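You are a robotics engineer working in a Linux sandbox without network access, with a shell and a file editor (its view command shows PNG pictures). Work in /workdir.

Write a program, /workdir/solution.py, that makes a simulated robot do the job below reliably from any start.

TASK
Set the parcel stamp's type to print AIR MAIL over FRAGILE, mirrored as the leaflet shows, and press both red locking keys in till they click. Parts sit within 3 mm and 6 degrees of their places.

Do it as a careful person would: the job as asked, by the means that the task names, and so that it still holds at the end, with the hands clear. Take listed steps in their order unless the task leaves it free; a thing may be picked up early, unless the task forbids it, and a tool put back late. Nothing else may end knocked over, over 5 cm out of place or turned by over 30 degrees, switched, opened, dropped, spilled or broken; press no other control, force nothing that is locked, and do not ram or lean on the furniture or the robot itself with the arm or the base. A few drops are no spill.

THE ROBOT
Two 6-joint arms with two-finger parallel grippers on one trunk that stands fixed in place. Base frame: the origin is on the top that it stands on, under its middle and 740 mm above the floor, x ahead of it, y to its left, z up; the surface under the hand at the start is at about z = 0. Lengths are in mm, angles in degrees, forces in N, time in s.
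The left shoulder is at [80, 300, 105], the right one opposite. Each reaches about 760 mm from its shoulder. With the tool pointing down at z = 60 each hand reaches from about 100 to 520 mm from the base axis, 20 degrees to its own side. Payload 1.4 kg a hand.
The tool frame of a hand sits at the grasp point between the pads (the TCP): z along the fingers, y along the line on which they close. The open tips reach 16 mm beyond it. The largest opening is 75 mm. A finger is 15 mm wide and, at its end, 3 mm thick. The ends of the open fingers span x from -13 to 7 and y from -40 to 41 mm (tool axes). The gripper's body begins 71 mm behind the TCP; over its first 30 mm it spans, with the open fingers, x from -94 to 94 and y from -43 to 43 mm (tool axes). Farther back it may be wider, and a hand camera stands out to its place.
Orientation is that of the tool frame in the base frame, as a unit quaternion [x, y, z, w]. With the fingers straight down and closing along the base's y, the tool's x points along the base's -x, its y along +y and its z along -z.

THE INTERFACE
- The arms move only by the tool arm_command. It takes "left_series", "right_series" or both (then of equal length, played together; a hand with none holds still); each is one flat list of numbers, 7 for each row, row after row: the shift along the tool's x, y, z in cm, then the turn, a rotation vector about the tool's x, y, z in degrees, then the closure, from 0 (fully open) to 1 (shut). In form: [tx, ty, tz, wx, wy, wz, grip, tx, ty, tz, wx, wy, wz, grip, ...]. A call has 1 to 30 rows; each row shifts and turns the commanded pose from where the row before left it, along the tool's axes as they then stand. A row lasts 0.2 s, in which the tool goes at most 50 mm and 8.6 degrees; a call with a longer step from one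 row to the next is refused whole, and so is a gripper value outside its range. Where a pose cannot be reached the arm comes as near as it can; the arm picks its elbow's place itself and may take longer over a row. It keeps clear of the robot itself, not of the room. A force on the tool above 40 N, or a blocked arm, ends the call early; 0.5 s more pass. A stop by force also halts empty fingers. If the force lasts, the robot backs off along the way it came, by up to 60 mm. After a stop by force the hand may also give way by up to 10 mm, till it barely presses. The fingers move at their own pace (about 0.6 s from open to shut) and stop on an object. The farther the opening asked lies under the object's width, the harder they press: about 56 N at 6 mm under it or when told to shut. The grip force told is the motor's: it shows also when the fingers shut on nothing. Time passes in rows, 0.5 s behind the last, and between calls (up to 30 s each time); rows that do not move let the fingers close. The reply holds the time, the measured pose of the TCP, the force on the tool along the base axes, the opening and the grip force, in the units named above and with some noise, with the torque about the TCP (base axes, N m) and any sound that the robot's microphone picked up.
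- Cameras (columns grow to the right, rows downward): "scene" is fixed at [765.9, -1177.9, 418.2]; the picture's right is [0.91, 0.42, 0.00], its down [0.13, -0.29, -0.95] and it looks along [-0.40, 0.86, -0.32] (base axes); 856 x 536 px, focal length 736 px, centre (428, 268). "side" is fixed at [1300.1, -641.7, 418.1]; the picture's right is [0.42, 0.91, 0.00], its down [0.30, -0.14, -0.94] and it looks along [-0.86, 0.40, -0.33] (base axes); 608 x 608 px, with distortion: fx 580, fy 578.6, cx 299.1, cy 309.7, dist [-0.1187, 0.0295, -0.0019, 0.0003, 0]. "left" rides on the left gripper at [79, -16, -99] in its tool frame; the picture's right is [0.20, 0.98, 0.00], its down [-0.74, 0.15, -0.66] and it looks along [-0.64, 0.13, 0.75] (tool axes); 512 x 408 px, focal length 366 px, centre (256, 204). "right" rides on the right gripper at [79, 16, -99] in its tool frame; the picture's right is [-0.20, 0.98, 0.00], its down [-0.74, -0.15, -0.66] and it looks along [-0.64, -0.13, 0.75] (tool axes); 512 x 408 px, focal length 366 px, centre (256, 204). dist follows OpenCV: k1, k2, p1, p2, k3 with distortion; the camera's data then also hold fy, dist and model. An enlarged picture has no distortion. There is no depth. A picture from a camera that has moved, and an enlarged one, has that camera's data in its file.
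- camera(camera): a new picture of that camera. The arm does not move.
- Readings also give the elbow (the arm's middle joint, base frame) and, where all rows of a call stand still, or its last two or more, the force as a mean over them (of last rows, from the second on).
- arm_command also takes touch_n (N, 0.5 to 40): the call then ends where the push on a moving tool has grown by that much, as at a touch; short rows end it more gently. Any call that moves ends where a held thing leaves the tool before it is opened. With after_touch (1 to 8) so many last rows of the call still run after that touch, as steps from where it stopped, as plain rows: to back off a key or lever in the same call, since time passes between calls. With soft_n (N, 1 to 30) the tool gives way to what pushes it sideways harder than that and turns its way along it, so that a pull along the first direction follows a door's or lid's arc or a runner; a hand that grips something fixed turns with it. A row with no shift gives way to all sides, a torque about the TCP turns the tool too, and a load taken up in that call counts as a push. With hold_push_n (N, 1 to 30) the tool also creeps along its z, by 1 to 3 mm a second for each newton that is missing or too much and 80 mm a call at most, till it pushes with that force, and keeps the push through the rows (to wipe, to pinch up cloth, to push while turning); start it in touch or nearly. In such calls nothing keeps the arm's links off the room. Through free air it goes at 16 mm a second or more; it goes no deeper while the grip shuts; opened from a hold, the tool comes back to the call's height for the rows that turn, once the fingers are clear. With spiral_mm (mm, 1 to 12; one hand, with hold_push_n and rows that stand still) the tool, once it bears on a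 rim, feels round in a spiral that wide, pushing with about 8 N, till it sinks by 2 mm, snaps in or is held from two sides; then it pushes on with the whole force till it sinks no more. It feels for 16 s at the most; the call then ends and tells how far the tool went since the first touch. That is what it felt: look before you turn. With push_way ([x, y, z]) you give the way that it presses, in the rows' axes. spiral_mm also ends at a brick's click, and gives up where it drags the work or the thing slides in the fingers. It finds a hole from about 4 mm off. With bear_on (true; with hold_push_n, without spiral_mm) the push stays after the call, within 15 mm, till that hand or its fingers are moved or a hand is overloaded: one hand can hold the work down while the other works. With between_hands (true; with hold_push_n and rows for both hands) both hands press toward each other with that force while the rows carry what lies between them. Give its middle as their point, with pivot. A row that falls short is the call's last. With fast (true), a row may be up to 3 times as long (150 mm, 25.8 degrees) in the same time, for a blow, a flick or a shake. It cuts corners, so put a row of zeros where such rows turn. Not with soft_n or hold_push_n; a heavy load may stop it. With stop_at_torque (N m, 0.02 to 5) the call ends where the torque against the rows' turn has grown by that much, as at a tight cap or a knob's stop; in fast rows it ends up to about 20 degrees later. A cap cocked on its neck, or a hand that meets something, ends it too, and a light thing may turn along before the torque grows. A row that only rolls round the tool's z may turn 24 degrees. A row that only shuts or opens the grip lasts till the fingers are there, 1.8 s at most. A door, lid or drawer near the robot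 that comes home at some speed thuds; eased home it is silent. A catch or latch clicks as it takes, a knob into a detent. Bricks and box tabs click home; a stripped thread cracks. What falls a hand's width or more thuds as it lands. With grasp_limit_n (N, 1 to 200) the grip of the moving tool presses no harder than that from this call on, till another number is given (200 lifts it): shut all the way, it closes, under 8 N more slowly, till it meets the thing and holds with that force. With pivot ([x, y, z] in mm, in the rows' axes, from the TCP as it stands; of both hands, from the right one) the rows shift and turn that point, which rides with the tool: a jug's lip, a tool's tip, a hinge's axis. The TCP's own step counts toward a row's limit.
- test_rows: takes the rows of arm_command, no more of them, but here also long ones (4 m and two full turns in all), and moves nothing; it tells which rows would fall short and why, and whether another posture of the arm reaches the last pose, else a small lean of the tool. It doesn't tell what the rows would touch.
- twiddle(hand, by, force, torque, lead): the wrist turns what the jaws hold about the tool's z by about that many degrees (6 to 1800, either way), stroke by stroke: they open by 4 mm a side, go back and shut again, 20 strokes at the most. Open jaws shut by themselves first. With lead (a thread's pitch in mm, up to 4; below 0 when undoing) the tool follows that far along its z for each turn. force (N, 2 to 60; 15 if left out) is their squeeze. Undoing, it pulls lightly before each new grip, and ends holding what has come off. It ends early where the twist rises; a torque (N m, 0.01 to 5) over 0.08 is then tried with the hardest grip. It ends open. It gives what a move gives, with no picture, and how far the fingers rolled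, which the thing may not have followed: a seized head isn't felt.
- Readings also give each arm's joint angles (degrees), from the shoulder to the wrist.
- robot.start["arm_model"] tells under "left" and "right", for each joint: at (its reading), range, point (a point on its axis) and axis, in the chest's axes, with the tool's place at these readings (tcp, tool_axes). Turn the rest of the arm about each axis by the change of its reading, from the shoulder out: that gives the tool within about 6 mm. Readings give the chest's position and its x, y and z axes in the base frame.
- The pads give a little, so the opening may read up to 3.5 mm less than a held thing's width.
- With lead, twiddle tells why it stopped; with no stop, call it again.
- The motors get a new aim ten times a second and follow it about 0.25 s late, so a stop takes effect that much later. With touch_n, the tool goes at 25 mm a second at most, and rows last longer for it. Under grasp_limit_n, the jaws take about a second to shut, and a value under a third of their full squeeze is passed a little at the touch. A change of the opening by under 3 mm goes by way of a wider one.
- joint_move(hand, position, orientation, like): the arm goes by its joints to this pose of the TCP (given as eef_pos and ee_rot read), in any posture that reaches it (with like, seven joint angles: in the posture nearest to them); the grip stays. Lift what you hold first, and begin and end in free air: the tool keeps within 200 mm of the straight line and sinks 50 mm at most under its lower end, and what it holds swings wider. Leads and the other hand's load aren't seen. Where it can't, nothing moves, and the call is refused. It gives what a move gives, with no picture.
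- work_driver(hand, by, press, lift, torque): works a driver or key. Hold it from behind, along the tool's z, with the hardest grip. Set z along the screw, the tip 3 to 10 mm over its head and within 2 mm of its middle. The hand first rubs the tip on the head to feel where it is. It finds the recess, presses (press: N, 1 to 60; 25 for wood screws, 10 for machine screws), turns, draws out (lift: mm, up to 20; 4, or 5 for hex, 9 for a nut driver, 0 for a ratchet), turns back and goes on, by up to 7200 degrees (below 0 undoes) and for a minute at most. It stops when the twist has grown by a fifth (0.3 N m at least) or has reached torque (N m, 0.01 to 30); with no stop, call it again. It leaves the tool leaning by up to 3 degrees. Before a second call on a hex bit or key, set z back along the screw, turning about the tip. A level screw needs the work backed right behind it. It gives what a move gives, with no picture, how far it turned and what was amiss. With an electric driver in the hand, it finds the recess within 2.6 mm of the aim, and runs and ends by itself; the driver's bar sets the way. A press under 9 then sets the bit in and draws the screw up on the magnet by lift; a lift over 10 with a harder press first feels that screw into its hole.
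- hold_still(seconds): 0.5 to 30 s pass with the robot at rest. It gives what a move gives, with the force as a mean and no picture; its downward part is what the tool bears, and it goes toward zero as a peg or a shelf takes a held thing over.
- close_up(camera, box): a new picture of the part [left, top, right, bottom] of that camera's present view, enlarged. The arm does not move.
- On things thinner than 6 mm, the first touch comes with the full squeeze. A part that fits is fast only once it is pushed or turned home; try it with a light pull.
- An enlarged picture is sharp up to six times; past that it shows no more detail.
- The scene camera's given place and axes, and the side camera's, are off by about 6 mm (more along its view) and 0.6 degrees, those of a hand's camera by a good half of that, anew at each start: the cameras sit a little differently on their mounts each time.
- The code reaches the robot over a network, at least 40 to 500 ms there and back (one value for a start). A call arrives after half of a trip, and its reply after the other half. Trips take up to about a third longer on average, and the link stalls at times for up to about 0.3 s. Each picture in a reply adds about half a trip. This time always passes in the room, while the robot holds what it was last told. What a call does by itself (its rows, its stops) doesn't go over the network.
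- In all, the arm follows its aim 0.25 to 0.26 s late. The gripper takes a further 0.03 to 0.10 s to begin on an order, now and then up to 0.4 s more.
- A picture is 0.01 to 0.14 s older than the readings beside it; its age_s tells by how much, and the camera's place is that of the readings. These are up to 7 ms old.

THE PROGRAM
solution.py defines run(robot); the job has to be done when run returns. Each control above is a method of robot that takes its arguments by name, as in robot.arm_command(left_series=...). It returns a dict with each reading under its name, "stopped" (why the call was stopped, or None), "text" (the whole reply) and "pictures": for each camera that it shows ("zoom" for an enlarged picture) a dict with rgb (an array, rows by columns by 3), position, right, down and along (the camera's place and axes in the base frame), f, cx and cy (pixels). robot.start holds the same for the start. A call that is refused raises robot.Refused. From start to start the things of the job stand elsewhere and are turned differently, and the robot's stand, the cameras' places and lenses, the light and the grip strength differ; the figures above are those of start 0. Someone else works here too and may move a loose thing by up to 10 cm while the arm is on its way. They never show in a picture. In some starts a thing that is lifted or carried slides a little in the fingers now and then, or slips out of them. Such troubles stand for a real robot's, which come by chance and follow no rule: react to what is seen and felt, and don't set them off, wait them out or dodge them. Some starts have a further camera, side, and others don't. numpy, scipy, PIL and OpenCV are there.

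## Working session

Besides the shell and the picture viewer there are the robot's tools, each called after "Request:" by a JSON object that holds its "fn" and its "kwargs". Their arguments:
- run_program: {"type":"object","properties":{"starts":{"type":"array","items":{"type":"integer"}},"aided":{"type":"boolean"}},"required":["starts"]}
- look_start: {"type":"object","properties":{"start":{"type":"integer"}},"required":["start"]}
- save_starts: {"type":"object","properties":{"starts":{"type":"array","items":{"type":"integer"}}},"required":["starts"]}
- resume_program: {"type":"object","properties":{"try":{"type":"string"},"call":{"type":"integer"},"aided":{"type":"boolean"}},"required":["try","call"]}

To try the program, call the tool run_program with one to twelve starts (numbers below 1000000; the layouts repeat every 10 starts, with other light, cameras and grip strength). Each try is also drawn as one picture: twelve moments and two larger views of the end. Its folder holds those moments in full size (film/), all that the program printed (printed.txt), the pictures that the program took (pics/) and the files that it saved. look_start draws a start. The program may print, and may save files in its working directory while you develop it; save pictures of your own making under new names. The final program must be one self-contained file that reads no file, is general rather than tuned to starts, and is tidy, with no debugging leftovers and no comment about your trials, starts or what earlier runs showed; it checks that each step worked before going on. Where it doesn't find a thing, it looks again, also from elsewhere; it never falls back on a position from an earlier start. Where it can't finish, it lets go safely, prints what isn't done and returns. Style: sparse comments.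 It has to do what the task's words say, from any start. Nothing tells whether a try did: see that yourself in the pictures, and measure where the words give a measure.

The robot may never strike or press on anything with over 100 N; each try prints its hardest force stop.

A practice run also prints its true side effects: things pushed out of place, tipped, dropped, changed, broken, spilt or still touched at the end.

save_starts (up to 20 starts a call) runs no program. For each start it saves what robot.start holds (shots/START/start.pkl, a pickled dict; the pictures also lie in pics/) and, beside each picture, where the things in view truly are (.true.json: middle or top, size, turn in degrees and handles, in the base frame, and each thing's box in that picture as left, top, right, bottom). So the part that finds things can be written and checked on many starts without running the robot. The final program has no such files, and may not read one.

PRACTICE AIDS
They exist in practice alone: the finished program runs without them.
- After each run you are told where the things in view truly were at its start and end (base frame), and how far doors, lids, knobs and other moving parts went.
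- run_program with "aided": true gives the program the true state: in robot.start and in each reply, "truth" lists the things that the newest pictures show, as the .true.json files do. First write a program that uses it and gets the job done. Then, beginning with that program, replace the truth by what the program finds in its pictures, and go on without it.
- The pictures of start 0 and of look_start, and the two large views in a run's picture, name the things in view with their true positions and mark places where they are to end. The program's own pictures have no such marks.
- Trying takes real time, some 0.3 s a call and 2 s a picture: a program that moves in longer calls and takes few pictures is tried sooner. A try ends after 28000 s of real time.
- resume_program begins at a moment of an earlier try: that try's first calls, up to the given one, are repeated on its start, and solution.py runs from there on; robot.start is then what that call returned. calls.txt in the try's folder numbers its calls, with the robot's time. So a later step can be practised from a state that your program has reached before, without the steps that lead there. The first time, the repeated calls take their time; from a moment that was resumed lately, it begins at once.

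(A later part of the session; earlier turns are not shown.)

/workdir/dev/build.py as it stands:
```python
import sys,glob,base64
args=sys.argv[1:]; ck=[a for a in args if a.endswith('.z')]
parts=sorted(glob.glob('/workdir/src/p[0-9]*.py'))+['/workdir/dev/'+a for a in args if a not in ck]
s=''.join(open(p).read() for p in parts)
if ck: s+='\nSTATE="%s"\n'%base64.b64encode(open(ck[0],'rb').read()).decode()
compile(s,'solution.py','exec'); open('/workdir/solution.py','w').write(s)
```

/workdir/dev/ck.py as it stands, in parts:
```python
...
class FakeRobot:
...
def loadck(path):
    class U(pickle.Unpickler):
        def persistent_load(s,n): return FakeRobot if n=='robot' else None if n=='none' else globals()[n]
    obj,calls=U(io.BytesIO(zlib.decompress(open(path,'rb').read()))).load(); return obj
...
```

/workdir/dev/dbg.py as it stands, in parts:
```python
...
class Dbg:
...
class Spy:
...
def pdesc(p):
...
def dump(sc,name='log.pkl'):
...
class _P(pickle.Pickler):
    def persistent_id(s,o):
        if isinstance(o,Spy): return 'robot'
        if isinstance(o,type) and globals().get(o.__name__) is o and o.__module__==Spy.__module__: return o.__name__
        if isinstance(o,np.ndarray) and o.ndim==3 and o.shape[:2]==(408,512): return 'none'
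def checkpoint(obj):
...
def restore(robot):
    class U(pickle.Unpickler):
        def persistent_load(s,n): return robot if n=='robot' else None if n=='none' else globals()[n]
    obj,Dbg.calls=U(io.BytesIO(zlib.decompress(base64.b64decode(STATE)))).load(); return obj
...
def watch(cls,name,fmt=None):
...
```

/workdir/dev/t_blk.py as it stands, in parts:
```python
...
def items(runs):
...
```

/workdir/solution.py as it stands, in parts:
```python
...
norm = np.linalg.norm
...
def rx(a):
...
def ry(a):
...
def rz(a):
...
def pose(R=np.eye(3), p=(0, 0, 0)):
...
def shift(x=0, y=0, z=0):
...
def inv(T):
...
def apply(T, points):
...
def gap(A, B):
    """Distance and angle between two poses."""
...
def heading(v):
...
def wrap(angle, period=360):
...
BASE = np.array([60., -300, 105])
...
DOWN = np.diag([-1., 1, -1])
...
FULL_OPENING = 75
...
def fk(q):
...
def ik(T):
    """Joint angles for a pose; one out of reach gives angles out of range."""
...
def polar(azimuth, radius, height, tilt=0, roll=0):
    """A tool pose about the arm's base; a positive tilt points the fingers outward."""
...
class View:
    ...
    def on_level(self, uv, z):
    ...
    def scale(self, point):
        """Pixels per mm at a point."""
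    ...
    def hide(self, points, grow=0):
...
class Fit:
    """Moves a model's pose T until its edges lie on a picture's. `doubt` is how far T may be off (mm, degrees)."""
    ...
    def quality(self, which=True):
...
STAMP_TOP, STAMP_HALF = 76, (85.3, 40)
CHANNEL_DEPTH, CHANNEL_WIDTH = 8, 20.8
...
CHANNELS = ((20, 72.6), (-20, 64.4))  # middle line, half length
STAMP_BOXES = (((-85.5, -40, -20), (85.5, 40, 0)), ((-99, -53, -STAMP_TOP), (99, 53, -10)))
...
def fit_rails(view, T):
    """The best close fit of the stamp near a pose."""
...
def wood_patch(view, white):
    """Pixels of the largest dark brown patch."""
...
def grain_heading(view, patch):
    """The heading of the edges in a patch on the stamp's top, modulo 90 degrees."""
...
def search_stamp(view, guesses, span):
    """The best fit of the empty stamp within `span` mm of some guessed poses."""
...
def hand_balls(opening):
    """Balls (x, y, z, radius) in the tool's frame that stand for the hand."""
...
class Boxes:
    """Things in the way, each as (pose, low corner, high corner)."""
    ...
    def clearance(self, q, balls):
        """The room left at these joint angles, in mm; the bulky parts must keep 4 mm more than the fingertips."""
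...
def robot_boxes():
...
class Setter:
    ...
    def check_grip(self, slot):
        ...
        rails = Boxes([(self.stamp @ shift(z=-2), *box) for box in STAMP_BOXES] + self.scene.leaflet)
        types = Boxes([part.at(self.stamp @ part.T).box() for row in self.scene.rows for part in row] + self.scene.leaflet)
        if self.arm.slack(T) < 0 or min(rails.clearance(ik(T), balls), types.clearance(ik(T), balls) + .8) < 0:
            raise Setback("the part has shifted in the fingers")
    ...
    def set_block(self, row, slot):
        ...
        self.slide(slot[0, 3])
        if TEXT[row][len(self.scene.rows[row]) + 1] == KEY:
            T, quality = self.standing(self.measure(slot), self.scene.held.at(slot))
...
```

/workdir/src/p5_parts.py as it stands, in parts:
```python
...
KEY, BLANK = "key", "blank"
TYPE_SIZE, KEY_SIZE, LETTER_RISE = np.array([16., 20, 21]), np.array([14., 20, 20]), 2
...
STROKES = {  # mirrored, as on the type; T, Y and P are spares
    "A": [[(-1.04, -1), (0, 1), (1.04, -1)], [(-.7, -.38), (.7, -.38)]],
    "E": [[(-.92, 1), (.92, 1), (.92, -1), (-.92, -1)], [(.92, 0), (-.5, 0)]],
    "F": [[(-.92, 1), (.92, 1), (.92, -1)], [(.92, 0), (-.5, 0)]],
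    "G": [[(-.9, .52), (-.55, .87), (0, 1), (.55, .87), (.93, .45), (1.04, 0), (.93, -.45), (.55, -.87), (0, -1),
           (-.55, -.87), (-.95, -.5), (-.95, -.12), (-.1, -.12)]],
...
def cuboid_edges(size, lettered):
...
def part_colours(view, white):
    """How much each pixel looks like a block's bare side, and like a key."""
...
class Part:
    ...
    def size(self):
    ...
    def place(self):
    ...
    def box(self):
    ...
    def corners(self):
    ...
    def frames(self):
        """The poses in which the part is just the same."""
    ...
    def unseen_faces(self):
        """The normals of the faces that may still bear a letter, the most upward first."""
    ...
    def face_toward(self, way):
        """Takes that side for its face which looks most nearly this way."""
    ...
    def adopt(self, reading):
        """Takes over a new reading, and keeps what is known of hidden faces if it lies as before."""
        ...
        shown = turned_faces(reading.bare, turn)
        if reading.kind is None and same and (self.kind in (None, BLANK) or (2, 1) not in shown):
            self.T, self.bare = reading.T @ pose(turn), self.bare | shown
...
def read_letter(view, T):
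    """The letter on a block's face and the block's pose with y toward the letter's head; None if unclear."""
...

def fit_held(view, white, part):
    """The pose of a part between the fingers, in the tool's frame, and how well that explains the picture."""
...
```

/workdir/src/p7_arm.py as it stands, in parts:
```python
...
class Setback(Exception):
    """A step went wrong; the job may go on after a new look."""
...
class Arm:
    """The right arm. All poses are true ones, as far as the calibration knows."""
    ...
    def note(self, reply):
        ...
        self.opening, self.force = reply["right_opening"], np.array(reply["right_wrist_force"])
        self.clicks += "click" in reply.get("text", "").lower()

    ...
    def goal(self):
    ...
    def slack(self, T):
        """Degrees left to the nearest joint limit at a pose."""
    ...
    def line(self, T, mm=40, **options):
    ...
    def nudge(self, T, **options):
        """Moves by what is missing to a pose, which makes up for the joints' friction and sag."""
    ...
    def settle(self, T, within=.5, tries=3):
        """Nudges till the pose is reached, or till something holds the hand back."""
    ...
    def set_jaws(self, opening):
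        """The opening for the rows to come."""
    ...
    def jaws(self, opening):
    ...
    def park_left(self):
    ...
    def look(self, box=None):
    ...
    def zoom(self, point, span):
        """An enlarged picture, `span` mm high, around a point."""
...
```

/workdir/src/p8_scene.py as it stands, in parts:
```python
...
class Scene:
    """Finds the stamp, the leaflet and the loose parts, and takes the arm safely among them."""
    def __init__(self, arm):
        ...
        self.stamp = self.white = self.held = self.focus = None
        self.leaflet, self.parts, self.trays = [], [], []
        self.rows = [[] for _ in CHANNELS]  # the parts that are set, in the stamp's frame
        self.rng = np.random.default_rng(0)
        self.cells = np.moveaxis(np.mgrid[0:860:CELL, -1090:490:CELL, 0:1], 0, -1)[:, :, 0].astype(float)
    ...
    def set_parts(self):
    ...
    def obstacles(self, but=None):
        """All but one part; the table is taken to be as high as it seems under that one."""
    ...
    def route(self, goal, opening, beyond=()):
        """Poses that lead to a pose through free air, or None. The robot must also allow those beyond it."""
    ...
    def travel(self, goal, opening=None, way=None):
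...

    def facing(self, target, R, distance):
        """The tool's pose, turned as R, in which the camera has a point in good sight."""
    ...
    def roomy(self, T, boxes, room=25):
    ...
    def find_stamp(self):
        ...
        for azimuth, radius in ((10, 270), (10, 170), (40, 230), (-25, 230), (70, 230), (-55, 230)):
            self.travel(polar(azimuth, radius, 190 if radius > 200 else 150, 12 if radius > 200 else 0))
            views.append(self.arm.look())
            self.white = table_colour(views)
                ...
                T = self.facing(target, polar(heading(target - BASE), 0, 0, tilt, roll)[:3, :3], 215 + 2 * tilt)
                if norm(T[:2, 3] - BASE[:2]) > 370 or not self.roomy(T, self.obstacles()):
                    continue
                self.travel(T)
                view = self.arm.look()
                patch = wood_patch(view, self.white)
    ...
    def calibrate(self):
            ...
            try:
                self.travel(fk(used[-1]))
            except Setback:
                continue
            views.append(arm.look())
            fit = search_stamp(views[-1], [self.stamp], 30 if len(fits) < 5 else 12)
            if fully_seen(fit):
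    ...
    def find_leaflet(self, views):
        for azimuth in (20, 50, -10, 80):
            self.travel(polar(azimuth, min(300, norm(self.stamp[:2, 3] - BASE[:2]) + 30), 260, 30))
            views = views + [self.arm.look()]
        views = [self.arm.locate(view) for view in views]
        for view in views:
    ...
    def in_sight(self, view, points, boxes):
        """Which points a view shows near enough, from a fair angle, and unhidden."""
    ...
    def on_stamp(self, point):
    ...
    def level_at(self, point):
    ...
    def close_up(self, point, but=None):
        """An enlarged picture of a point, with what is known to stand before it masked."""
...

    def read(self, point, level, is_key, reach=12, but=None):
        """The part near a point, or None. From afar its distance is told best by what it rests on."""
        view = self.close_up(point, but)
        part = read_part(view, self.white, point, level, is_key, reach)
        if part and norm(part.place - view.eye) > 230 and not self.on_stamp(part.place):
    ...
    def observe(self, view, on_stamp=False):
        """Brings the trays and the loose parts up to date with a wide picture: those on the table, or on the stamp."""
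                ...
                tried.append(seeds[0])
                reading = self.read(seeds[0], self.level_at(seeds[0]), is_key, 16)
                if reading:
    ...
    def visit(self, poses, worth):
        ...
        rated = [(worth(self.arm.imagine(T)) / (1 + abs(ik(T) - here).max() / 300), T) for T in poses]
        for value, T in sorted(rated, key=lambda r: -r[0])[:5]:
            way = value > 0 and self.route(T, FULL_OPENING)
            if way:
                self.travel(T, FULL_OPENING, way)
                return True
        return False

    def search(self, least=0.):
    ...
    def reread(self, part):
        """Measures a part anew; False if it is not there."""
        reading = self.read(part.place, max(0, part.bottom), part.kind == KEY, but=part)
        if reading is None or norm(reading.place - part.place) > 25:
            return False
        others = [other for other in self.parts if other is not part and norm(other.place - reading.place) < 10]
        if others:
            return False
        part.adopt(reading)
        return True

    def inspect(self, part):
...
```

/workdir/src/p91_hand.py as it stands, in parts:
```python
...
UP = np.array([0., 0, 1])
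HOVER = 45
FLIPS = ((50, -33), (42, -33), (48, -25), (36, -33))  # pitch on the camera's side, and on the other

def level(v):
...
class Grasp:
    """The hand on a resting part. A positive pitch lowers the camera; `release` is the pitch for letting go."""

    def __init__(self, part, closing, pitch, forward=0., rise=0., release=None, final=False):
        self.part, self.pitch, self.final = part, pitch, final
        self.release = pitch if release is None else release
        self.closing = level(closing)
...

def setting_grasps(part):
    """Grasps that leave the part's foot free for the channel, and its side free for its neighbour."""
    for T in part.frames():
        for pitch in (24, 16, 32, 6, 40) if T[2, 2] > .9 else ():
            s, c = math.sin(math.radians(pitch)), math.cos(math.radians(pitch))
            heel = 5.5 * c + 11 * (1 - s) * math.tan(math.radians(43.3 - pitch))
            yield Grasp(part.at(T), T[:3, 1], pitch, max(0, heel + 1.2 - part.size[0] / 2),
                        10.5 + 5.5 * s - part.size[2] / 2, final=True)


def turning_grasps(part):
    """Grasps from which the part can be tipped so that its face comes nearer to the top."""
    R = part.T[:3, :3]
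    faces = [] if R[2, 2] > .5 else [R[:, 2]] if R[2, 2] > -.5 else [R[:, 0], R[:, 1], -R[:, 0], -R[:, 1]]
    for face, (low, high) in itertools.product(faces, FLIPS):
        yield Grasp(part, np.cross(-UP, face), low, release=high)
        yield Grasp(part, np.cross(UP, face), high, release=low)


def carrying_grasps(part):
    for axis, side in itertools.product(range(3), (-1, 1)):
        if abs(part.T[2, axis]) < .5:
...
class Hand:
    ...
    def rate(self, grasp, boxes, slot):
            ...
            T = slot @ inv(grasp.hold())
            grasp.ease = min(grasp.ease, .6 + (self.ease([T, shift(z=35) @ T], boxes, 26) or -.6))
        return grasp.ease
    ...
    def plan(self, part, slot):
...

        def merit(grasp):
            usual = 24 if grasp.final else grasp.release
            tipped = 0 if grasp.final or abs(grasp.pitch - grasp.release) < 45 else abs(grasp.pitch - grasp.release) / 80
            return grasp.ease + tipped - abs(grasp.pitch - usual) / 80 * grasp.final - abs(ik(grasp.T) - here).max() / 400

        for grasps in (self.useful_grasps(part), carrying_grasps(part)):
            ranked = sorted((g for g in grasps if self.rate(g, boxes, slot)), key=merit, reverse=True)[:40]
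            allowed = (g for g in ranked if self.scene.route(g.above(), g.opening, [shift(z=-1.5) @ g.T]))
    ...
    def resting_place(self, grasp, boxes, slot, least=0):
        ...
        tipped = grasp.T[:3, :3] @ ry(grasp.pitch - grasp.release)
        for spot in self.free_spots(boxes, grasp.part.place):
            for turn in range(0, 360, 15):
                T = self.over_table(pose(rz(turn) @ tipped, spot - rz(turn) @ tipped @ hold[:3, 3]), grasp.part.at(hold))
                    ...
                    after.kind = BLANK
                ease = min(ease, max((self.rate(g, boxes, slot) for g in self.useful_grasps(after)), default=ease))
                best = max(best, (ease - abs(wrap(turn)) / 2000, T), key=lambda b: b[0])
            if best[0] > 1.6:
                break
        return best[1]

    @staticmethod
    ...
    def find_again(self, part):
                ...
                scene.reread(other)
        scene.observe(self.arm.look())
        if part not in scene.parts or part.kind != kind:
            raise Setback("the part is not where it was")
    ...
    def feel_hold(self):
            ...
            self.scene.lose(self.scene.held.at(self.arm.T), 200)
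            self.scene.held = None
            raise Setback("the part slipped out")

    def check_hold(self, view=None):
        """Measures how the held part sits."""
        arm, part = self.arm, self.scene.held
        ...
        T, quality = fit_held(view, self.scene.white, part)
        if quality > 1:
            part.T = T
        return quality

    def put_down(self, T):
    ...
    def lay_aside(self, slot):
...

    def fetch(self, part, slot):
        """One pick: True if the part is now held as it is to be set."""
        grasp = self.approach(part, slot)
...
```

```bash
cd /workdir; cp -r src dev/src_bak2; python3 - <<'E'
import re
def sub(path,old,new,count=1):
    s=open(path).read(); assert s.count(old)>=1,(path,old[:60]); open(path,'w').write(s.replace(old,new,count))
P='src/p5_parts.py'
sub(P,'''        if reading.kind is None and same and (self.kind in (None, BLANK) or (2, 1) not in shown):''',
'''        if reading.kind in (None, KEY) and same and (self.kind in (None, BLANK, KEY) or (2, 1) not in shown):''')
sub(P,'''def fit_held(''','''def find_foot(view, white, part):
    """The pose of a key or a blank, rolled so that its chamfered foot lies where the picture shows it."""
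    colour, px = cv2.GaussianBlur(part_colours(view, white)[part.kind == KEY], (0, 0), 1.5), view.scale(part.place)

    def merit(T):
        fit = Fit(view, T, cuboid_edges(part.size, False), [max(2.5, px * mm) for mm in (2, 1.4, 1, .7, .5)], 1.2,
                  (4, 4, 4, 1, 1, 3), near=max(.7, .15 * px), colour=colour)
        return fit.quality() + .08 * (T is part.T) - .1 * (T[2, 2] < -.5)

    return max([part.T] + [part.T @ pose(rx(roll)) for roll in (90, 180, 270)], key=merit)


def fit_held(''')

P='src/p7_arm.py'
sub(P,'''        self.clicks += "click" in reply.get("text", "").lower()''','''        self.clicks += any(sound in reply.get("text", "").lower() for sound in ("click", "snap"))''')

P='src/p8_scene.py'
sub(P,'''        self.leaflet, self.parts, self.trays = [], [], []
''','''        self.leaflet, self.parts, self.trays = [], [], []
        self.stamp_in_doubt = False
''')
sub(P,'''    def facing(self''','''    def reaches(self, goal):
        """Goes to a pose if a way leads there."""
        way = self.route(goal, FULL_OPENING)
        if way:
            self.travel(goal, FULL_OPENING, way)
        return bool(way)

    def facing(self''')
sub(P,'''            self.travel(polar(azimuth, radius, 190 if radius > 200 else 150, 12 if radius > 200 else 0))
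''','''            if not self.reaches(polar(azimuth, radius, *((190, 12) if radius > 200 else (150, 0)))):
                continue
''')
sub(P,'''not self.roomy(T, self.obstacles()):
                    continue
                self.travel(T)
''','''not self.roomy(T, self.obstacles()) or not self.reaches(T):
                    continue
''')
sub(P,'''            try:
                self.travel(fk(used[-1]))
            except Setback:
                continue
''','''            if not self.reaches(fk(used[-1])):
                continue
''')
sub(P,'''            self.travel(polar(azimuth, min(300, norm(self.stamp[:2, 3] - BASE[:2]) + 30), 260, 30))
            views = views + [self.arm.look()]
''','''            if self.reaches(polar(azimuth, min(300, norm(self.stamp[:2, 3] - BASE[:2]) + 30), 260, 30)):
                views = views + [self.arm.look()]
''')
sub(P,'''        for value, T in sorted(rated, key=lambda r: -r[0])[:5]:
            way = value > 0 and self.route(T, FULL_OPENING)
            if way:
                self.travel(T, FULL_OPENING, way)
                return True
        return False
''','''        return any(value > 0 and self.reaches(T) for value, T in sorted(rated, key=lambda r: -r[0])[:5])
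''')
sub(P,'''    def read(self, point, level, is_key, reach=12, but=None):
        """The part near a point, or None. From afar its distance is told best by what it rests on."""
        view = self.close_up(point, but)
''','''    def read(self, view, point, level, is_key, reach=12):
        """The part near a point, or None. From afar its distance is told best by what it rests on."""
''')
sub(P,'''self.read(seeds[0], self.level_at(seeds[0]), is_key, 16)''','''self.read(self.close_up(seeds[0]), seeds[0], self.level_at(seeds[0]), is_key, 16)''')
sub(P,'''        reading = self.read(part.place, max(0, part.bottom), part.kind == KEY, but=part)
        if reading is None or norm(reading.place - part.place) > 25:
            return False
        others = [other for other in self.parts if other is not part and norm(other.place - reading.place) < 10]
        if others:
            return False
        part.adopt(reading)
        return True
''','''        view = self.close_up(part.place, part)
        reading = self.read(view, part.place, max(0, part.bottom), part.kind == KEY)
        if reading is None or norm(reading.place - part.place) > 25:
            return False
        if any(other is not part and norm(other.place - reading.place) < 10 for other in self.parts):
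            return False
        part.adopt(reading)
        if part.kind in (KEY, BLANK) and norm(part.place - view.eye) < 230:
            part.T = find_foot(view, self.white, part)
        return True
''')
s=open(P).read()
s+='''
    def review_stamp(self):
        """Looks at the whole stamp: where it stands, and what lies loose on it."""
        top = apply(self.stamp, list(itertools.product((-90, -30, 30, 90), (-45, 45), [16])))
        boxes = Boxes(robot_boxes() + self.leaflet)

        def worth(view):
            return self.in_sight(view, top, boxes).mean() ** 4 * (view.eye - top.mean(0))[2] / norm(view.eye - top.mean(0)) ** 1.5

        for nearest in (230, 300, 370):
            if not self.visit(self.viewpoints([self.stamp[:3, 3]], nearest, nearest + 70, 300), worth):
                continue
            view = self.arm.look()
            bare = self.without_parts(view)
            fit, patch = search_stamp(bare, [self.stamp], 6), wood_patch(view, self.white)
            if fit.quality() < .6 and len(patch) > 1000:
                turn = wrap(grain_heading(view, patch) - heading(self.stamp[:, 0]), 90)
                guess = pose(rz(turn) @ self.stamp[:3, :3], np.median(view.on_level(patch, STAMP_TOP), 0))
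                fit = search_stamp(view, [guess], 42)
            if fit.quality() >= .6:
                if gap(fit.T, self.stamp)[0] > 7:
                    self.stamp = pose(rz(heading(fit.T[:, 0])), (*fit.T[:2, 3], STAMP_TOP))
                self.observe(view, on_stamp=True)
                self.stamp_in_doubt = False
                return
        raise Setback("the stamp is not in sight")

    def without_parts(self, view):
        bare = copy.copy(view)
        for part in self.set_parts() + self.parts + ([self.held.at(view.hand @ self.held.T)] if self.held else []):
            bare.hide(part.corners(), 2 * view.scale(self.stamp[:3, 3]))
        return bare
'''
open(P,'w').write(s)

P='src/p91_hand.py'
sub(P,'''    """The hand on a resting part. A positive pitch lowers the camera; `release` is the pitch for letting go."""

    def __init__(self, part, closing, pitch, forward=0., rise=0., release=None, final=False):
        self.part, self.pitch, self.final = part, pitch, final
''','''    """The hand on a resting part. A positive pitch lowers the camera; `release` is the pitch for letting go."""

    def __init__(self, part, closing, pitch, forward=0., rise=0., release=None, final=False, bonus=0.):
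        self.part, self.pitch, self.final, self.bonus = part, pitch, final, bonus
''')
s=open(P).read()
a=s.index('def setting_grasps'); b=s.index('def carrying_grasps')
s=s[:a]+'''def setting_grasps(part):
    """Grasps that leave the part's foot free for the channel, and its side free for its neighbour."""
    for T, (side, pitches) in itertools.product(part.frames(), SETTING_PITCHES.items()):
        for rank, pitch in enumerate(pitches if T[2, 2] > .9 else ()):
            s, c = math.sin(math.radians(pitch)), math.cos(math.radians(pitch))
            slant = (1 - s) * math.tan(math.radians(FINGER_BACK - pitch)) if side > 0 else max(0, s / c)
            forward = side * max(0, 5.5 * c + 11 * slant + 1.2 - part.size[0] / 2)
            yield Grasp(part.at(T), side * T[:3, 1], pitch, forward, 10.5 + 5.5 * abs(s) - part.size[2] / 2,
                        final=True, bonus=.12 * side - .07 * rank)


def turning_grasps(part):
    """Grasps from which the part can be tipped so that its face comes nearer to the top."""
    R = part.T[:3, :3]
    faces = [] if R[2, 2] > .5 else [R[:, 2]] if R[2, 2] > -.5 else [R[:, 0], R[:, 1], -R[:, 0], -R[:, 1]]
    for face, (low, high) in itertools.product(faces, FLIPS):
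        yield Grasp(part, np.cross(-UP, face), low, release=high, bonus=(low - high) / 80)
        yield Grasp(part, np.cross(UP, face), high, release=low, bonus=(low - high) / 80)


'''+s[b:]
open(P,'w').write(s)
sub(P,'''HOVER = 45
''','''FINGER_BACK = 43.3  # the slant of the fingers' back
HOVER, RELEASE_OPENING = 45, 31
SETTING_PITCHES = {1: (24, 16, 32, 6, 40), -1: (0, 12, -12, 24, -24)}  # the camera over the free channel, or the row
''')
sub(P,'''self.ease([T, shift(z=35) @ T], boxes, 26)''','''self.ease([T, shift(z=35) @ T], boxes, RELEASE_OPENING)''')
sub(P,'''        def merit(grasp):
            usual = 24 if grasp.final else grasp.release
            tipped = 0 if grasp.final or abs(grasp.pitch - grasp.release) < 45 else abs(grasp.pitch - grasp.release) / 80
            return grasp.ease + tipped - abs(grasp.pitch - usual) / 80 * grasp.final - abs(ik(grasp.T) - here).max() / 400

        for grasps in (self.useful_grasps(part), carrying_grasps(part)):
''','''        def merit(grasp):
            return grasp.ease + grasp.bonus - abs(ik(grasp.T) - here).max() / 400

        for grasps in ([] if self.scene.on_stamp(part.place) else self.useful_grasps(part), carrying_grasps(part)):
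''')
sub(P,'''        for spot in self.free_spots(boxes, grasp.part.place):
''','''        for count, spot in enumerate(self.free_spots(boxes, grasp.part.place)):
''')
sub(P,'''                ease = min(ease, max((self.rate(g, boxes, slot) for g in self.useful_grasps(after)), default=ease))
                best = max(best, (ease - abs(wrap(turn)) / 2000, T), key=lambda b: b[0])
            if best[0] > 1.6:
                break
        return best[1]
''','''                ease = self.next_ease(after, boxes, slot, ease)
                best = max(best, (ease - abs(wrap(turn)) / 2000, T), key=lambda b: b[0])
            if best[0] > max(.3, 1.6 - .15 * count):
                break
        return best[1]

    def next_ease(self, part, boxes, slot, enough):
        grasps, best = self.useful_grasps(part), 0
        for grasp in grasps:
            best = max(best, self.rate(grasp, boxes, slot) + min(0, grasp.bonus))
            if best >= enough:
                break
        return min(best, enough) if grasps else enough
''')
sub(P,'''            self.scene.held = None
            raise''','''            self.scene.held, self.scene.stamp_in_doubt = None, True
            raise''')
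sub(P,'''        scene.observe(self.arm.look())
        if part not in''','''        scene.observe(self.arm.look(), scene.on_stamp(part.place))
        if part not in''')
sub(P,'''    def fetch(self, part, slot):
        """One pick: True if the part is now held as it is to be set."""''','''    def fetch(self, part, slot):
        """One pick: True if the part is now held as it is to be set. One that lies on the stamp goes to the table."""''')
E
cat > src/p92_set.py <<'E'


# ---------------------------------------------------------------- setting the type

TEXT = ([*"AIR", BLANK, *"MAIL", KEY], [*"FRAGILE", KEY])  # each row from the end at the stamp's +x
TYPE_PITCH = 16.25
GIVE = .1  # mm that the arm bends, unread, for each newton
HARDEST_PRESS = 22


def slot_of(row, index):
    """A part's place in the stamp's frame."""
    middle, half = CHANNELS[row]
    if TEXT[row][index] == KEY:
        return shift(KEY_SIZE[0] / 2 + .6 - half, middle, KEY_SIZE[2] / 2 - CHANNEL_DEPTH)
    return shift(half - TYPE_PITCH * (index + .5) - .1, middle, TYPE_SIZE[2] / 2 - CHANNEL_DEPTH)


class Setter:
    """Sets a held part in its channel. Places are in the stamp's frame, as the last close look showed it."""

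    def __init__(self, hand):
        self.hand, self.scene, self.arm = hand, hand.scene, hand.arm
        self.stamp = self.scene.stamp

    def held_at(self):
        return inv(self.stamp) @ self.arm.T @ self.scene.held.T

    def tool_for(self, T):
        return self.stamp @ T @ inv(self.scene.held.T)

    def measure(self, slot):
        """A close look at the stamp around a slot; None if the rails do not show where they should."""
        scene = self.scene
        view = self.arm.zoom(apply(scene.stamp, (slot[0, 3], slot[1, 3] / 3, 0)) + 12 * level(self.arm.T[:3, 0]), 115)
        fit = fit_rails(scene.without_parts(view), scene.stamp)
        if fit.quality() < .45:
            return None
        self.stamp, scene.stamp = fit.T, pose(rz(heading(fit.T[:, 0])), fit.T[:3, 3])
        return view

    def standing(self, view, part):
        """How far along the channel a picture shows a part from its place; None if it does not stand there."""
        if view is None:
            return None
        colour, found = part_colours(view, self.scene.white)[part.kind == KEY], []
        others = [other.at(self.stamp @ other.T).box() for row in self.scene.rows for other in row]
        view.screen = Boxes(others + [(self.stamp, (-90, y - 9, -9), (90, y + 9, -.5)) for y in (-40, 0, 40)])
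        for x in (0, -3, 3):
            found.append(fit_cuboid(view, colour, self.stamp @ shift(x) @ part.T, part.size, part.kind in STROKES,
                                    (4, .6, .5, .3, .5, .6), self.stamp[:3, :3]))
        fit = max(found, key=Fit.quality)
        reading = read_letter(view, fit.T) if part.kind in STROKES else None
        if reading and (reading[0] != part.kind or gap(reading[1], fit.T)[1] > 90):
            return None
        miss = apply(inv(self.stamp), fit.T[:3, 3]) - part.place
        return miss[0] if fit.quality() > (.35 if reading else .5) and miss[2] < 2.5 else None

    def press(self, T):
        """Lowers the part onto a place from just above the rails; gives the height at which it bears."""
        arm = self.arm
        above = self.tool_for(shift(z=CHANNEL_DEPTH + 4) @ T)
        arm.line(shift(z=above[2, 3] - arm.T[2, 3]) @ arm.goal, 6)
        arm.settle(above, .6, 4)
        self.hand.feel_hold()
        arm.nudge(self.tool_for(shift(z=-3) @ T), mm=3)
        self.hand.feel_hold()
        return self.held_at()[2, 3] + GIVE * max(0, arm.force[2])

    def seat(self, T, offsets):
        """Tries a place and others close by till the part goes down between the rails, then eases off."""
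        heights, arm = {}, self.arm
        for offset in offsets:
            heights[offset] = self.press(shift(*offset) @ T)
            best = min(heights, key=heights.get)
            if heights[best] < max(T[2, 3] + 3.5, max(heights.values()) - 4):
                if best == offset or self.press(shift(*best) @ T) < heights[best] + 2:
                    arm.line(shift(z=max(0, arm.T[2, 3] - arm.goal[2, 3] - 1)) @ arm.goal, 3)
                    return
        raise Setback("the part does not go into the channel")

    def check_grip(self, slot):
        """Whether the fingers, as they hold the part now, will stay off the rails and the neighbours."""
        T, balls = self.tool_for(slot), hand_balls(17)
        rails = Boxes([(self.stamp @ shift(z=-2), *box) for box in STAMP_BOXES] + self.scene.leaflet)
        types = Boxes([part.at(self.stamp @ shift(max(0, slot[0, 3] + TYPE_SIZE[0] - part.place[0])) @ part.T).box()
                       for row in self.scene.rows for part in row] + self.scene.leaflet)
        if self.arm.slack(T) < 0 or min(rails.clearance(ik(T), balls), types.clearance(ik(T), balls) + .8) < 0:
            raise Setback("the part has shifted in the fingers")

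    def hover(self, T, slot):
        """Brings the part over a place, and measures both the stamp and the grip there."""
        hand, scene, arm = self.hand, self.scene, self.arm
        self.stamp = scene.stamp
        self.check_grip(slot)
        scene.travel(self.tool_for(shift(z=CHANNEL_DEPTH + 26) @ T))
        scene.stamp_in_doubt = True
        for height in (7, 16, 26):
            hand.feel_hold()
            arm.line(self.tool_for(shift(z=CHANNEL_DEPTH + height) @ T), 8)
            hand.feel_hold()
            view = self.measure(slot)
            if view and (hand.check_hold(view) or hand.check_hold()):
                self.check_grip(slot)
                return
        raise Setback("the part or the stamp is not as it was")

    def slide(self, x):
        """Eases the seated part along the channel."""
        for _ in range(4):
            at = self.held_at()
            if abs(x - at[0, 3]) < .5:
                break
            self.arm.line(shift(*self.stamp[:3, 0] * np.clip(x - at[0, 3], -7, 7)) @ self.arm.goal, 3)
            self.hand.feel_hold()

    def set_block(self, row, slot):
        """The block goes down a little way from its neighbour and slides up to it. The last one leaves the key's gap."""
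        before = self.scene.rows[row]
        x = min([slot[0, 3]] + [part.place[0] - TYPE_SIZE[0] for part in before]) - 5
        entry = shift(max(x, 10 - CHANNELS[row][1]) - slot[0, 3]) @ slot
        self.hover(entry, slot)
        self.seat(entry, [(0, y) for y in (0, -1.8, 1.8, -3.5, 3.5)])
        self.slide(slot[0, 3])
        for _ in range(3 if TEXT[row][len(before) + 1] == KEY else 0):
            miss = self.standing(self.measure(slot), self.scene.held.at(slot))
            if miss is None or abs(miss) < .7:
                break
            self.slide(self.held_at()[0, 3] - miss)
        self.release(row, slot)

    def set_key(self, row, slot):
        """The key comes in from the side, so that it meets the last block and not its top."""
        self.hover(shift(-6) @ slot, slot)
        self.seat(slot, [(.6, 0), (1.5, 0), (1, -1.8), (1, 1.8), (2.4, 0), (-.6, 0)])
        self.slide(slot[0, 3] - 1.5)
        self.release(row, slot)

    def release(self, row, slot):
        """Lets go, and counts the part as set if it is seen to stand in its place."""
        scene, part = self.scene, self.scene.held
        self.arm.jaws(RELEASE_OPENING)
        scene.held, part.T = None, slot
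        for rise in (30, 15, 20):
            self.arm.line(shift(z=rise) @ self.arm.goal, 12)
            scene.rows[row].append(part)
            view = self.measure(slot)
            scene.rows[row].pop()
            miss = self.standing(view, part)
            if miss is not None:
                part.T, scene.stamp_in_doubt = shift(miss) @ slot, False
                scene.rows[row].append(part)
                return
            self.arm.set_jaws(55)
        raise Setback("the part does not stand in the channel")

    def lock(self, row, draw):
        """Presses on the key with the shut fingertips till it clicks; if it will not, they draw it along a little."""
        arm, scene, key = self.arm, self.scene, self.scene.rows[row][-1]
        heard, boxes, here = arm.clicks, scene.obstacles(), ik(arm.goal)
        ways = [rz(turn) @ DOWN @ ry(-pitch) for turn in range(0, 360, 30) for pitch in (20, 30)]
        ways = [pose(R, key.place + (-.5, 0, KEY_SIZE[2] / 2) - R @ (7, 0, 16)) for R in ways]

        def merit(T):
            ease = self.hand.ease([scene.stamp @ shift(z=z) @ T for z in (8, 25)], boxes, 0)
            return ease and 2 + ease - abs(ik(scene.stamp @ T) - here).max() / 100

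        T = max(ways, key=merit)
        scene.travel(scene.stamp @ shift(z=25) @ T, 0)
        arm.line(scene.stamp @ shift(z=13) @ T, 8)
        if not self.measure(key.T):
            self.stamp = scene.stamp
        arm.settle(self.stamp @ shift(z=6) @ T)
        above = arm.goal
        for _ in range(9):
            if arm.clicks > heard or arm.force[2] > HARDEST_PRESS or arm.line(shift(z=-2.5) @ arm.goal, 2.5):
                break
        if arm.clicks == heard and draw:
            arm.line(shift(*draw * self.stamp[:3, 0]) @ arm.goal, 1)
        arm.line(shift(z=20) @ above, 8)
        return arm.clicks > heard
E
cat > src/p93_run.py <<'E'


# ---------------------------------------------------------------- the job

class Unfinished(Exception):
    """The job cannot go on."""


class Job:
    def __init__(self, robot):
        self.arm = Arm(robot)
        self.scene = Scene(self.arm)
        self.troubles = Setback, robot.Refused
        self.hand = self.setter = None
        self.locked = [False] * len(TEXT)
        self.resurveys = 0

    def persist(self, step, tries, failure):
        """Repeats a step till it reports success, and recovers from each setback."""
        troubled = False
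        for _ in range(tries):
            try:
                if troubled:
                    self.recover()
                troubled = False
                if step():
                    return
            except self.troubles:
                troubled = True
        raise Unfinished(failure)

    def recover(self):
        """Gets the hand clear and empty, and the stamp known again."""
        arm, scene = self.arm, self.scene
        if arm.T[2, 3] < 140:
            arm.line(shift(z=25) @ arm.T, 10)
        if scene.held:
            self.hand.feel_hold()
            self.hand.lay_aside(scene.stamp @ slot_of(0, 4))
        if scene.stamp_in_doubt:
            scene.review_stamp()

    def survey(self):
        scene = self.scene
        if not self.hand:
            scene.find_leaflet(scene.calibrate())
            self.hand = Hand(scene)
            self.setter = Setter(self.hand)
        while scene.search(3):
            pass
        return True

    def name_blank(self):
        """A block is the blank if it has no letter on any side, or none on top while all letters are found."""
        scene = self.scene
        known = [part.kind for part in scene.parts + scene.set_parts()]
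        wanted = [kind for row in TEXT for kind in row if kind in STROKES]
        complete = all(known.count(kind) >= wanted.count(kind) for kind in wanted)
        for part in sorted((part for part in scene.parts if part.kind is None), key=lambda part: -len(part.bare)):
            unseen = part.unseen_faces()
            if not len(unseen) or complete and unseen[0, 2] < .5 and len(part.bare) > 1:
                part.kind = BLANK
                part.face_toward(UP)
                return True
        return False

    def find(self, kind):
        """The part to pick next: a stray on the stamp, one of a kind, or a block to turn over for its letter."""
        scene = self.scene
        while True:
            strays = [part for part in scene.parts if scene.on_stamp(part.place)]
            if strays:
                return min(strays, key=lambda part: 300 * part.setbacks + part.place @ scene.stamp[:3, 0])
            alike = [part for part in scene.parts if part.kind == kind]
            if alike:
                return min(alike, key=lambda part: 300 * part.setbacks + norm(part.place - scene.stamp[:3, 3]))
            unread = [part for part in scene.parts if part.kind is None and kind != KEY]
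            unread.sort(key=lambda part: (part.setbacks, norm(part.place - self.arm.T[:3, 3])))
            if any(scene.inspect(part) for part in unread) or kind == BLANK and self.name_blank() or scene.search(.3):
                continue
            for part in unread:
                if len(part.unseen_faces()) and part.setbacks < 3:
                    part.face_toward(part.unseen_faces()[0])
                    return part
            if self.resurveys == 3:
                raise Unfinished(f"no {kind} is to be found")
            self.resurveys += 1
            scene.unseen[:] = True
            scene.review_stamp()

    def step(self, row):
        """One pick toward the next place in a row; True once that place is filled."""
        scene = self.scene
        index = len(scene.rows[row])
        kind, slot = TEXT[row][index], slot_of(row, index)
        part, heard = self.find(kind), self.arm.clicks
        part.setbacks += 1
        part.looks = 0
        if self.hand.fetch(part, scene.stamp @ slot):
            (self.setter.set_key if kind == KEY else self.setter.set_block)(row, slot)
            self.locked[row] = kind == KEY and self.arm.clicks > heard
        part.setbacks -= 1
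        return len(scene.rows[row]) > index

    def lock(self, row):
        for draw in (-3, 3, -4):
            self.locked[row] = self.locked[row] or self.setter.lock(row, draw)
        return True

    def work(self):
        self.arm.park_left()
        self.arm.line(polar(0, 300, 170, 5))
        self.persist(self.survey, 4, "the stamp cannot be found")
        for row, text in enumerate(TEXT):
            for kind in text:
                self.persist(lambda: self.step(row), 18, f"the {kind} of row {row + 1} cannot be set")
            self.persist(lambda: self.lock(row), 3, f"the key of row {row + 1} cannot be pressed")

    def withdraw(self):
        """Puts down what the hand holds, and takes it away from the stamp."""
        self.scene.stamp_in_doubt = False
        if self.scene.held:
            self.recover()
        return any(self.scene.reaches(polar(azimuth, 230, 220, 10)) for azimuth in (-35, -10, 15))

    def report(self):
        for row, text in enumerate(TEXT):
            missing = text[len(self.scene.rows[row]):]
            if missing:
                print(f"Row {row + 1} still lacks: {', '.join(missing)}.")
            elif not self.locked[row]:
                print(f"The key of row {row + 1} has not clicked.")


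def run(robot):
    job = Job(robot)
    for stage in (job.work, lambda: job.persist(job.withdraw, 4, "the hand cannot be withdrawn")):
        try:
            stage()
        except Unfinished as reason:
            print(f"Not done: {reason}.")
    job.report()
E
python3 - <<'E'
def sub(path,old,new,count=1):
    s=open(path).read(); assert s.count(old)>=1,(path,old[:60]); open(path,'w').write(s.replace(old,new,count))
P='/workdir/src/p91_hand.py'
sub(P,'''        """Measures how the held part sits."""''','''        """Measures how the held part sits; False if the picture does not show that."""''')
sub(P,'''        if quality > 1:
            part.T = T
        return quality
''','''        if quality > 1:
            part.T = T
        return quality > 1
''')
E
cd dev; cat > watch.py <<'E'
watch(Scene,'reread',lambda s,r,p:(r,pdesc(p),round(p.bottom,1)))
watch(Scene,'lose',lambda s,r,p,*a:(pdesc(p),))
watch(Scene,'inspect',lambda s,r,p:r and (pdesc(p),sorted(p.bare)))
watch(Scene,'review_stamp',lambda s,r:(s.stamp[:3,3].round(1),[pdesc(p) for p in s.parts if s.on_stamp(p.place)]))
watch(Hand,'plan',lambda s,g,p,*a:(p.kind,g and f'final={g.final} b{g.bonus:.2f} p{g.pitch}>{g.release} o{g.opening:.0f} e{g.ease:.1f}'))
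watch(Hand,'plan_drag',lambda s,r,p:(ik(r[0]).round(),r[1].round()))
Dbg.q=[]
def _wrap(name,pick):
    f=globals()[name]
    def g(*a,**k):
        r=f(*a,**k); Dbg.q.append(pick(r)); return r
    globals()[name]=g
_wrap('fit_held',lambda r:r[1]); _wrap('fit_rails',lambda r:r.quality())
_fc=fit_cuboid
def fit_cuboid(*a,**k):
    r=_fc(*a,**k); Dbg.fits=getattr(Dbg,'fits',[])[-2:]+[r]; return r
watch(Hand,'check_hold',lambda s,q,*a:(Dbg.q[-1],s.arm.opening,s.scene.held.place.round(1),np.degrees(np.arcsin((s.arm.T@s.scene.held.T)[2,:3].clip(-1,1))).round()))
watch(Setter,'press',lambda s,h,T:(T[:2,3].round(1),'h',h,s.held_at()[:2,3].round(1),'F',s.arm.force[2]))
watch(Setter,'measure',lambda s,v,*a:(bool(v),Dbg.q[-1],s.stamp[:3,3].round(1),heading(s.stamp[:,0]),'cam%+.0f'%(level(s.arm.T[:3,0])@s.stamp[:3,0])))
watch(Setter,'slide',lambda s,r,x:(x,s.held_at()[:3,3].round(1)))
def _sf(s,r,v,p):
    f=max(Dbg.fits,key=Fit.quality); return (p.kind,r,(apply(inv(s.stamp),f.T[:3,3])-p.place).round(1),'q',f.quality())
watch(Setter,'standing',_sf)
watch(Setter,'lock',lambda s,r,*a:(str(r),a))
watch(Job,'find',lambda s,r,k:(k,pdesc(r)))
watch(Job,'recover')
def _sv(s,r):
    checkpoint(s); return [pdesc(p) for p in s.scene.parts]
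watch(Job,'survey',_sv)
_step=Job.step
def _st(s,row):
    try: return _step(s,row)
    except s.troubles as e: note('!! SETBACK',e); raise
Job.step=_st
_note=Arm.note
def _nt(s,r):
    _note(s,r)
    if r.get('stopped'): note('STOP',r['stopped'][:110])
    for l in r.get('text','').splitlines():
        if not l.startswith(('left','right_','right joints','stop','chest','clock')) and l.strip() and 'pic' not in l: note('TEXT',l[:150])
Arm.note=_nt
_allows=Arm.allows
def _al(s,*a):
    r=_allows(s,*a)
    if not r: note('refused')
    return r
Arm.allows=_al
_run=run
def run(robot):
    _init=Job.__init__
    def init(s,r): _init(s,r); Dbg.job=s
    Job.__init__=init
    try: _run(Spy(robot))
    finally: dump(Dbg.job.scene); note('END',[len(r) for r in Dbg.job.scene.rows],Dbg.job.locked)
E
python3 - <<'E'
s=open('/workdir/dev/dbg.py').read()
s=s.replace("        if isinstance(o,Spy): return 'robot'\n","        if isinstance(o,Spy): return 'robot'\n        if isinstance(o,type) and o.__name__=='Refused': return 'Refused'\n")
s=s.replace("return robot if n=='robot' else None","return robot if n=='robot' else robot.Refused if n=='Refused' else None")
open('/workdir/dev/dbg.py','w').write(s)
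s=open('/workdir/dev/ck.py').read()
s=s.replace("return FakeRobot if n=='robot' else None","return FakeRobot if n=='robot' else FakeRobot.Refused if n=='Refused' else None")
open('/workdir/dev/ck.py','w').write(s)
E
python3 build.py dbg.py watch.py; python3 -m pyflakes ../solution.py 2>&1 | head
```

```text
python3.13: No module named pyflakes
```

```bash
cd /workdir; python3 - <<'E'
def sub(path,old,new,count=1):
    s=open(path).read(); assert s.count(old)>=1,(path,old[:60]); open(path,'w').write(s.replace(old,new,count))
P='src/p92_set.py'
sub(P,'''        self.stamp = self.scene.stamp

    def held_at''','''        self.stamp = self.scene.stamp
        self.last_miss = 0

    def held_at''')
sub(P,'''.box() for row in self.scene.rows for other in row]''','''.box() for row in self.scene.rows for other in row if other is not part]''')
sub(P,'''        types = Boxes([part.at(self.stamp @ shift(max(0, slot[0, 3] + TYPE_SIZE[0] - part.place[0])) @ part.T).box()
                       for row in self.scene.rows for part in row] + self.scene.leaflet)
''','''        types = Boxes([part.at(self.stamp @ part.T).box() for row in self.scene.rows for part in row] + self.scene.leaflet)
''')
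sub(P,'''        before = self.scene.rows[row]
        x = min([slot[0, 3]] + [part.place[0] - TYPE_SIZE[0] for part in before]) - 5
        entry = shift(max(x, 10 - CHANNELS[row][1]) - slot[0, 3]) @ slot
''','''        entry = shift(np.clip(self.last_miss, -6, 0) - 5) @ slot
''')
sub(P,'''TEXT[row][len(before) + 1]''','''TEXT[row][len(self.scene.rows[row]) + 1]''')
s=open(P).read()
a=s.index('        for rise in (30, 15, 20)'); b=s.index('        arm, scene, key =')
s=s[:a]+'''        scene.rows[row].append(part)
        for rise in (30, 15, 20):
            self.arm.line(shift(z=rise) @ self.arm.goal, 12)
            miss = self.standing(self.measure(slot), part)
            if miss is not None:
                self.last_miss, scene.stamp_in_doubt = miss, False
                return
            self.arm.set_jaws(55)
        scene.rows[row].pop()
        raise Setback("the part does not stand in the channel")

    def lock(self, row, along):
        """Presses on the key with the shut fingertips; True if it clicks."""
'''+s[b:]
s=s.replace("(-.5, 0, KEY_SIZE[2] / 2)","(along, 0, KEY_SIZE[2] / 2)").replace('''        if arm.clicks == heard and draw:
            arm.line(shift(*draw * self.stamp[:3, 0]) @ arm.goal, 1)
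''','')
open(P,'w').write(s)
P='src/p93_run.py'
sub(P,'''        for draw in (-3, 3, -4):
            self.locked[row] = self.locked[row] or self.setter.lock(row, draw)''','''        for along in (-.5, 2, -3):
            self.locked[row] = self.locked[row] or self.setter.lock(row, along)''')
sub(P,'''        while True:
            strays''','''        for _ in range(50):
            strays''')
sub(P,'''            scene.review_stamp()

    def step''','''            scene.review_stamp()
        raise Setback("the search goes on too long")

    def step''')
E
cd dev; python3 build.py dbg.py watch.py; python3 - <<'E'
import ast,builtins,symtable
src=open('/workdir/solution.py').read(); t=symtable.symtable(src,'s','exec'); top={s.get_name() for s in t.get_symbols()}|set(dir(builtins))
def walk(t):
    for s in t.get_symbols():
        if s.is_global() and s.get_name() not in top: print('undefined',t.get_name(),s.get_name())
    for c in t.get_children(): walk(c)
walk(t); print('ok')
E
```

```text
ok
```

Request:
{"fn": "run_program", "kwargs": {"starts": [9]}}

```text
start 9: the program ran to its end; ended at 1598 s after 1197 calls; force stops 10, the hardest at 50 N; side effects: none; picture: runs/027_start9/film.png
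truly, at the start (base frame, mm): letter a type block middle [130.0, -19.0, 12.0], turned 118.0 degrees; letter a type block middle [145.0, -104.0, 12.0], turned -80.0 degrees; letter a type block middle [125.0, 140.0, 12.0], turned -94.0 degrees; letter i type block middle [259.0, -32.0, 12.0], turned -105.0 degrees; letter i type block middle [139.0, -186.0, 12.0], turned -10.0 degrees; letter i type block middle [346.0, -262.0, 12.0], turned 112.0 degrees; letter r type block middle [417.0, -172.0, 12.0], turned 118.0 degrees; letter r type block middle [409.0, -438.0, 12.0], turned -162.0 degrees; blank type block middle [272.0, -376.0, 11.0], turned -107.0 degrees; letter m type block middle [425.0, -276.0, 12.0], turned 177.0 degrees; letter l type block middle [377.0, -388.0, 12.0], turned 99.0 degrees; letter l type block middle [345.0, -302.0, 12.0], turned 123.0 degrees; letter f type block middle [255.0, 226.0, 12.0], turned 100.0 degrees; letter g type block middle [400.0, -214.0, 12.0], turned 54.0 degrees; letter e type block middle [333.0, -155.0, 12.0], turned -2.0 degrees; locking key middle [274.0, -552.0, 19.0], turned -27.0 degrees
truly, at the end (base frame, mm): letter a type block middle [265.0, -185.0, 80.0], turned -90.0 degrees; letter a type block middle [265.0, -265.0, 80.0], turned -90.0 degrees; letter a type block middle [226.0, -225.0, 80.0], turned -89.0 degrees; letter i type block middle [226.0, -182.0, 76.0], turned -83.0 degrees; letter i type block middle [265.0, -169.0, 80.0], turned 90.0 degrees; letter i type block middle [265.0, -249.0, 80.0], turned -90.0 degrees; letter r type block middle [265.0, -233.0, 80.0], turned -90.0 degrees; letter r type block middle [226.0, -241.0, 80.0], turned -89.0 degrees; blank type block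 middle [265.0, -217.0, 79.0], turned 90.0 degrees; letter m type block middle [265.0, -201.0, 80.0], turned -90.0 degrees; letter l type block middle [265.0, -153.0, 80.0], turned -90.0 degrees; letter l type block middle [226.0, -161.0, 80.0], turned -90.0 degrees; letter f type block middle [226.0, -257.0, 80.0], turned -89.0 degrees; letter g type block middle [227.0, -206.0, 80.0], turned -180.0 degrees; letter e type block middle [333.0, -155.0, 12.0], turned -2.0 degrees; locking key middle [265.0, -136.0, 78.0], turned 91.0 degrees
 -154, 11] z+ yaw-1
[291 c1108 194s] plan E final=False b0.00 p10>10 o36 e2.0
[292 c1111 195s] reread False E@[355, -154, 11] z+ yaw-1 0.0
[292 c1111 195s] lose E@[355, -154, 11] z+ yaw-1
[293 c1112 195s] !! SETBACK the part is not where it was
[293 c1113 195s] recover None
[296 c1120 196s] find E E@[353, -159, 11] z+ yaw-2
[296 c1121 198s] plan E final=False b0.00 p10>10 o36 e2.0
[297 c1124 198s] reread False E@[353, -159, 11] z+ yaw-2 0.0
[297 c1124 198s] lose E@[353, -159, 11] z+ yaw-2
[298 c1125 198s] !! SETBACK the part is not where it was
Not done: the E of row 2 cannot be set.
[298 c1126 198s] refused
[298 c1127 198s] refused
[298 c1128 198s] refused
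[298 c1129 198s] refused
[298 c1130 198s] refused
[298 c1131 198s] refused
[298 c1132 198s] refused
[298 c1133 198s] refused
[298 c1134 198s] refused
[298 c1135 199s] refused
[298 c1136 199s] refused
[298 c1137 199s] refused
[298 c1138 199s] refused
[298 c1139 199s] refused
[298 c1140 199s] refused
[298 c1141 199s] refused
[298 c1142 199s] refused
[298 c1143 199s] refused
[298 c1144 199s] refused
[298 c1145 199s] refused
[298 c1146 199s] refused
[298 c1147 199s] refused
[298 c1148 199s] refused
[298 c1149 199s] refused
[298 c1150 199s] refused
[298 c1151 199s] refused
[298 c1152 199s] refused
[298 c1153 199s] refused
[298 c1154 199s] refused
[298 c1155 199s] refused
[298 c1156 199s] refused
[298 c1157 199s] refused
[298 c1158 199s] refused
[298 c1159 199s] refused
[298 c1160 199s] refused
[298 c1161 199s] refused
[298 c1162 200s] refused
[298 c1163 200s] refused
[298 c1164 200s] refused
[298 c1165 200s] refused
[298 c1166 200s] refused
[298 c1167 200s] refused
[298 c1168 200s] refused
[298 c1169 200s] refused
[298 c1170 200s] refused
[298 c1171 200s] refused
[298 c1172 200s] refused
[298 c1173 200s] refused
[298 c1174 200s] refused
[298 c1175 200s] refused
[298 c1176 200s] refused
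[298 c1177 200s] refused
[298 c1178 200s] refused
[298 c1179 200s] refused
[298 c1180 200s] refused
[298 c1181 200s] refused
[298 c1182 200s] refused
[298 c1183 200s] refused
[298 c1184 200s] refused
[298 c1185 201s] refused
[298 c1186 201s] refused
[298 c1187 201s] refused
[298 c1188 201s] refused
[298 c1189 201s] refused
[298 c1190 201s] refused
[298 c1191 201s] refused
[298 c1192 201s] refused
[298 c1193 201s] refused
[298 c1194 201s] refused
[298 c1195 201s] refused
[298 c1196 201s] refused
[298 c1197 201s] refused
Not done: the hand cannot be withdrawn.
Row 2 still lacks: E, key.
[298 c1197 201s] END [9, 6] [True, False]
```

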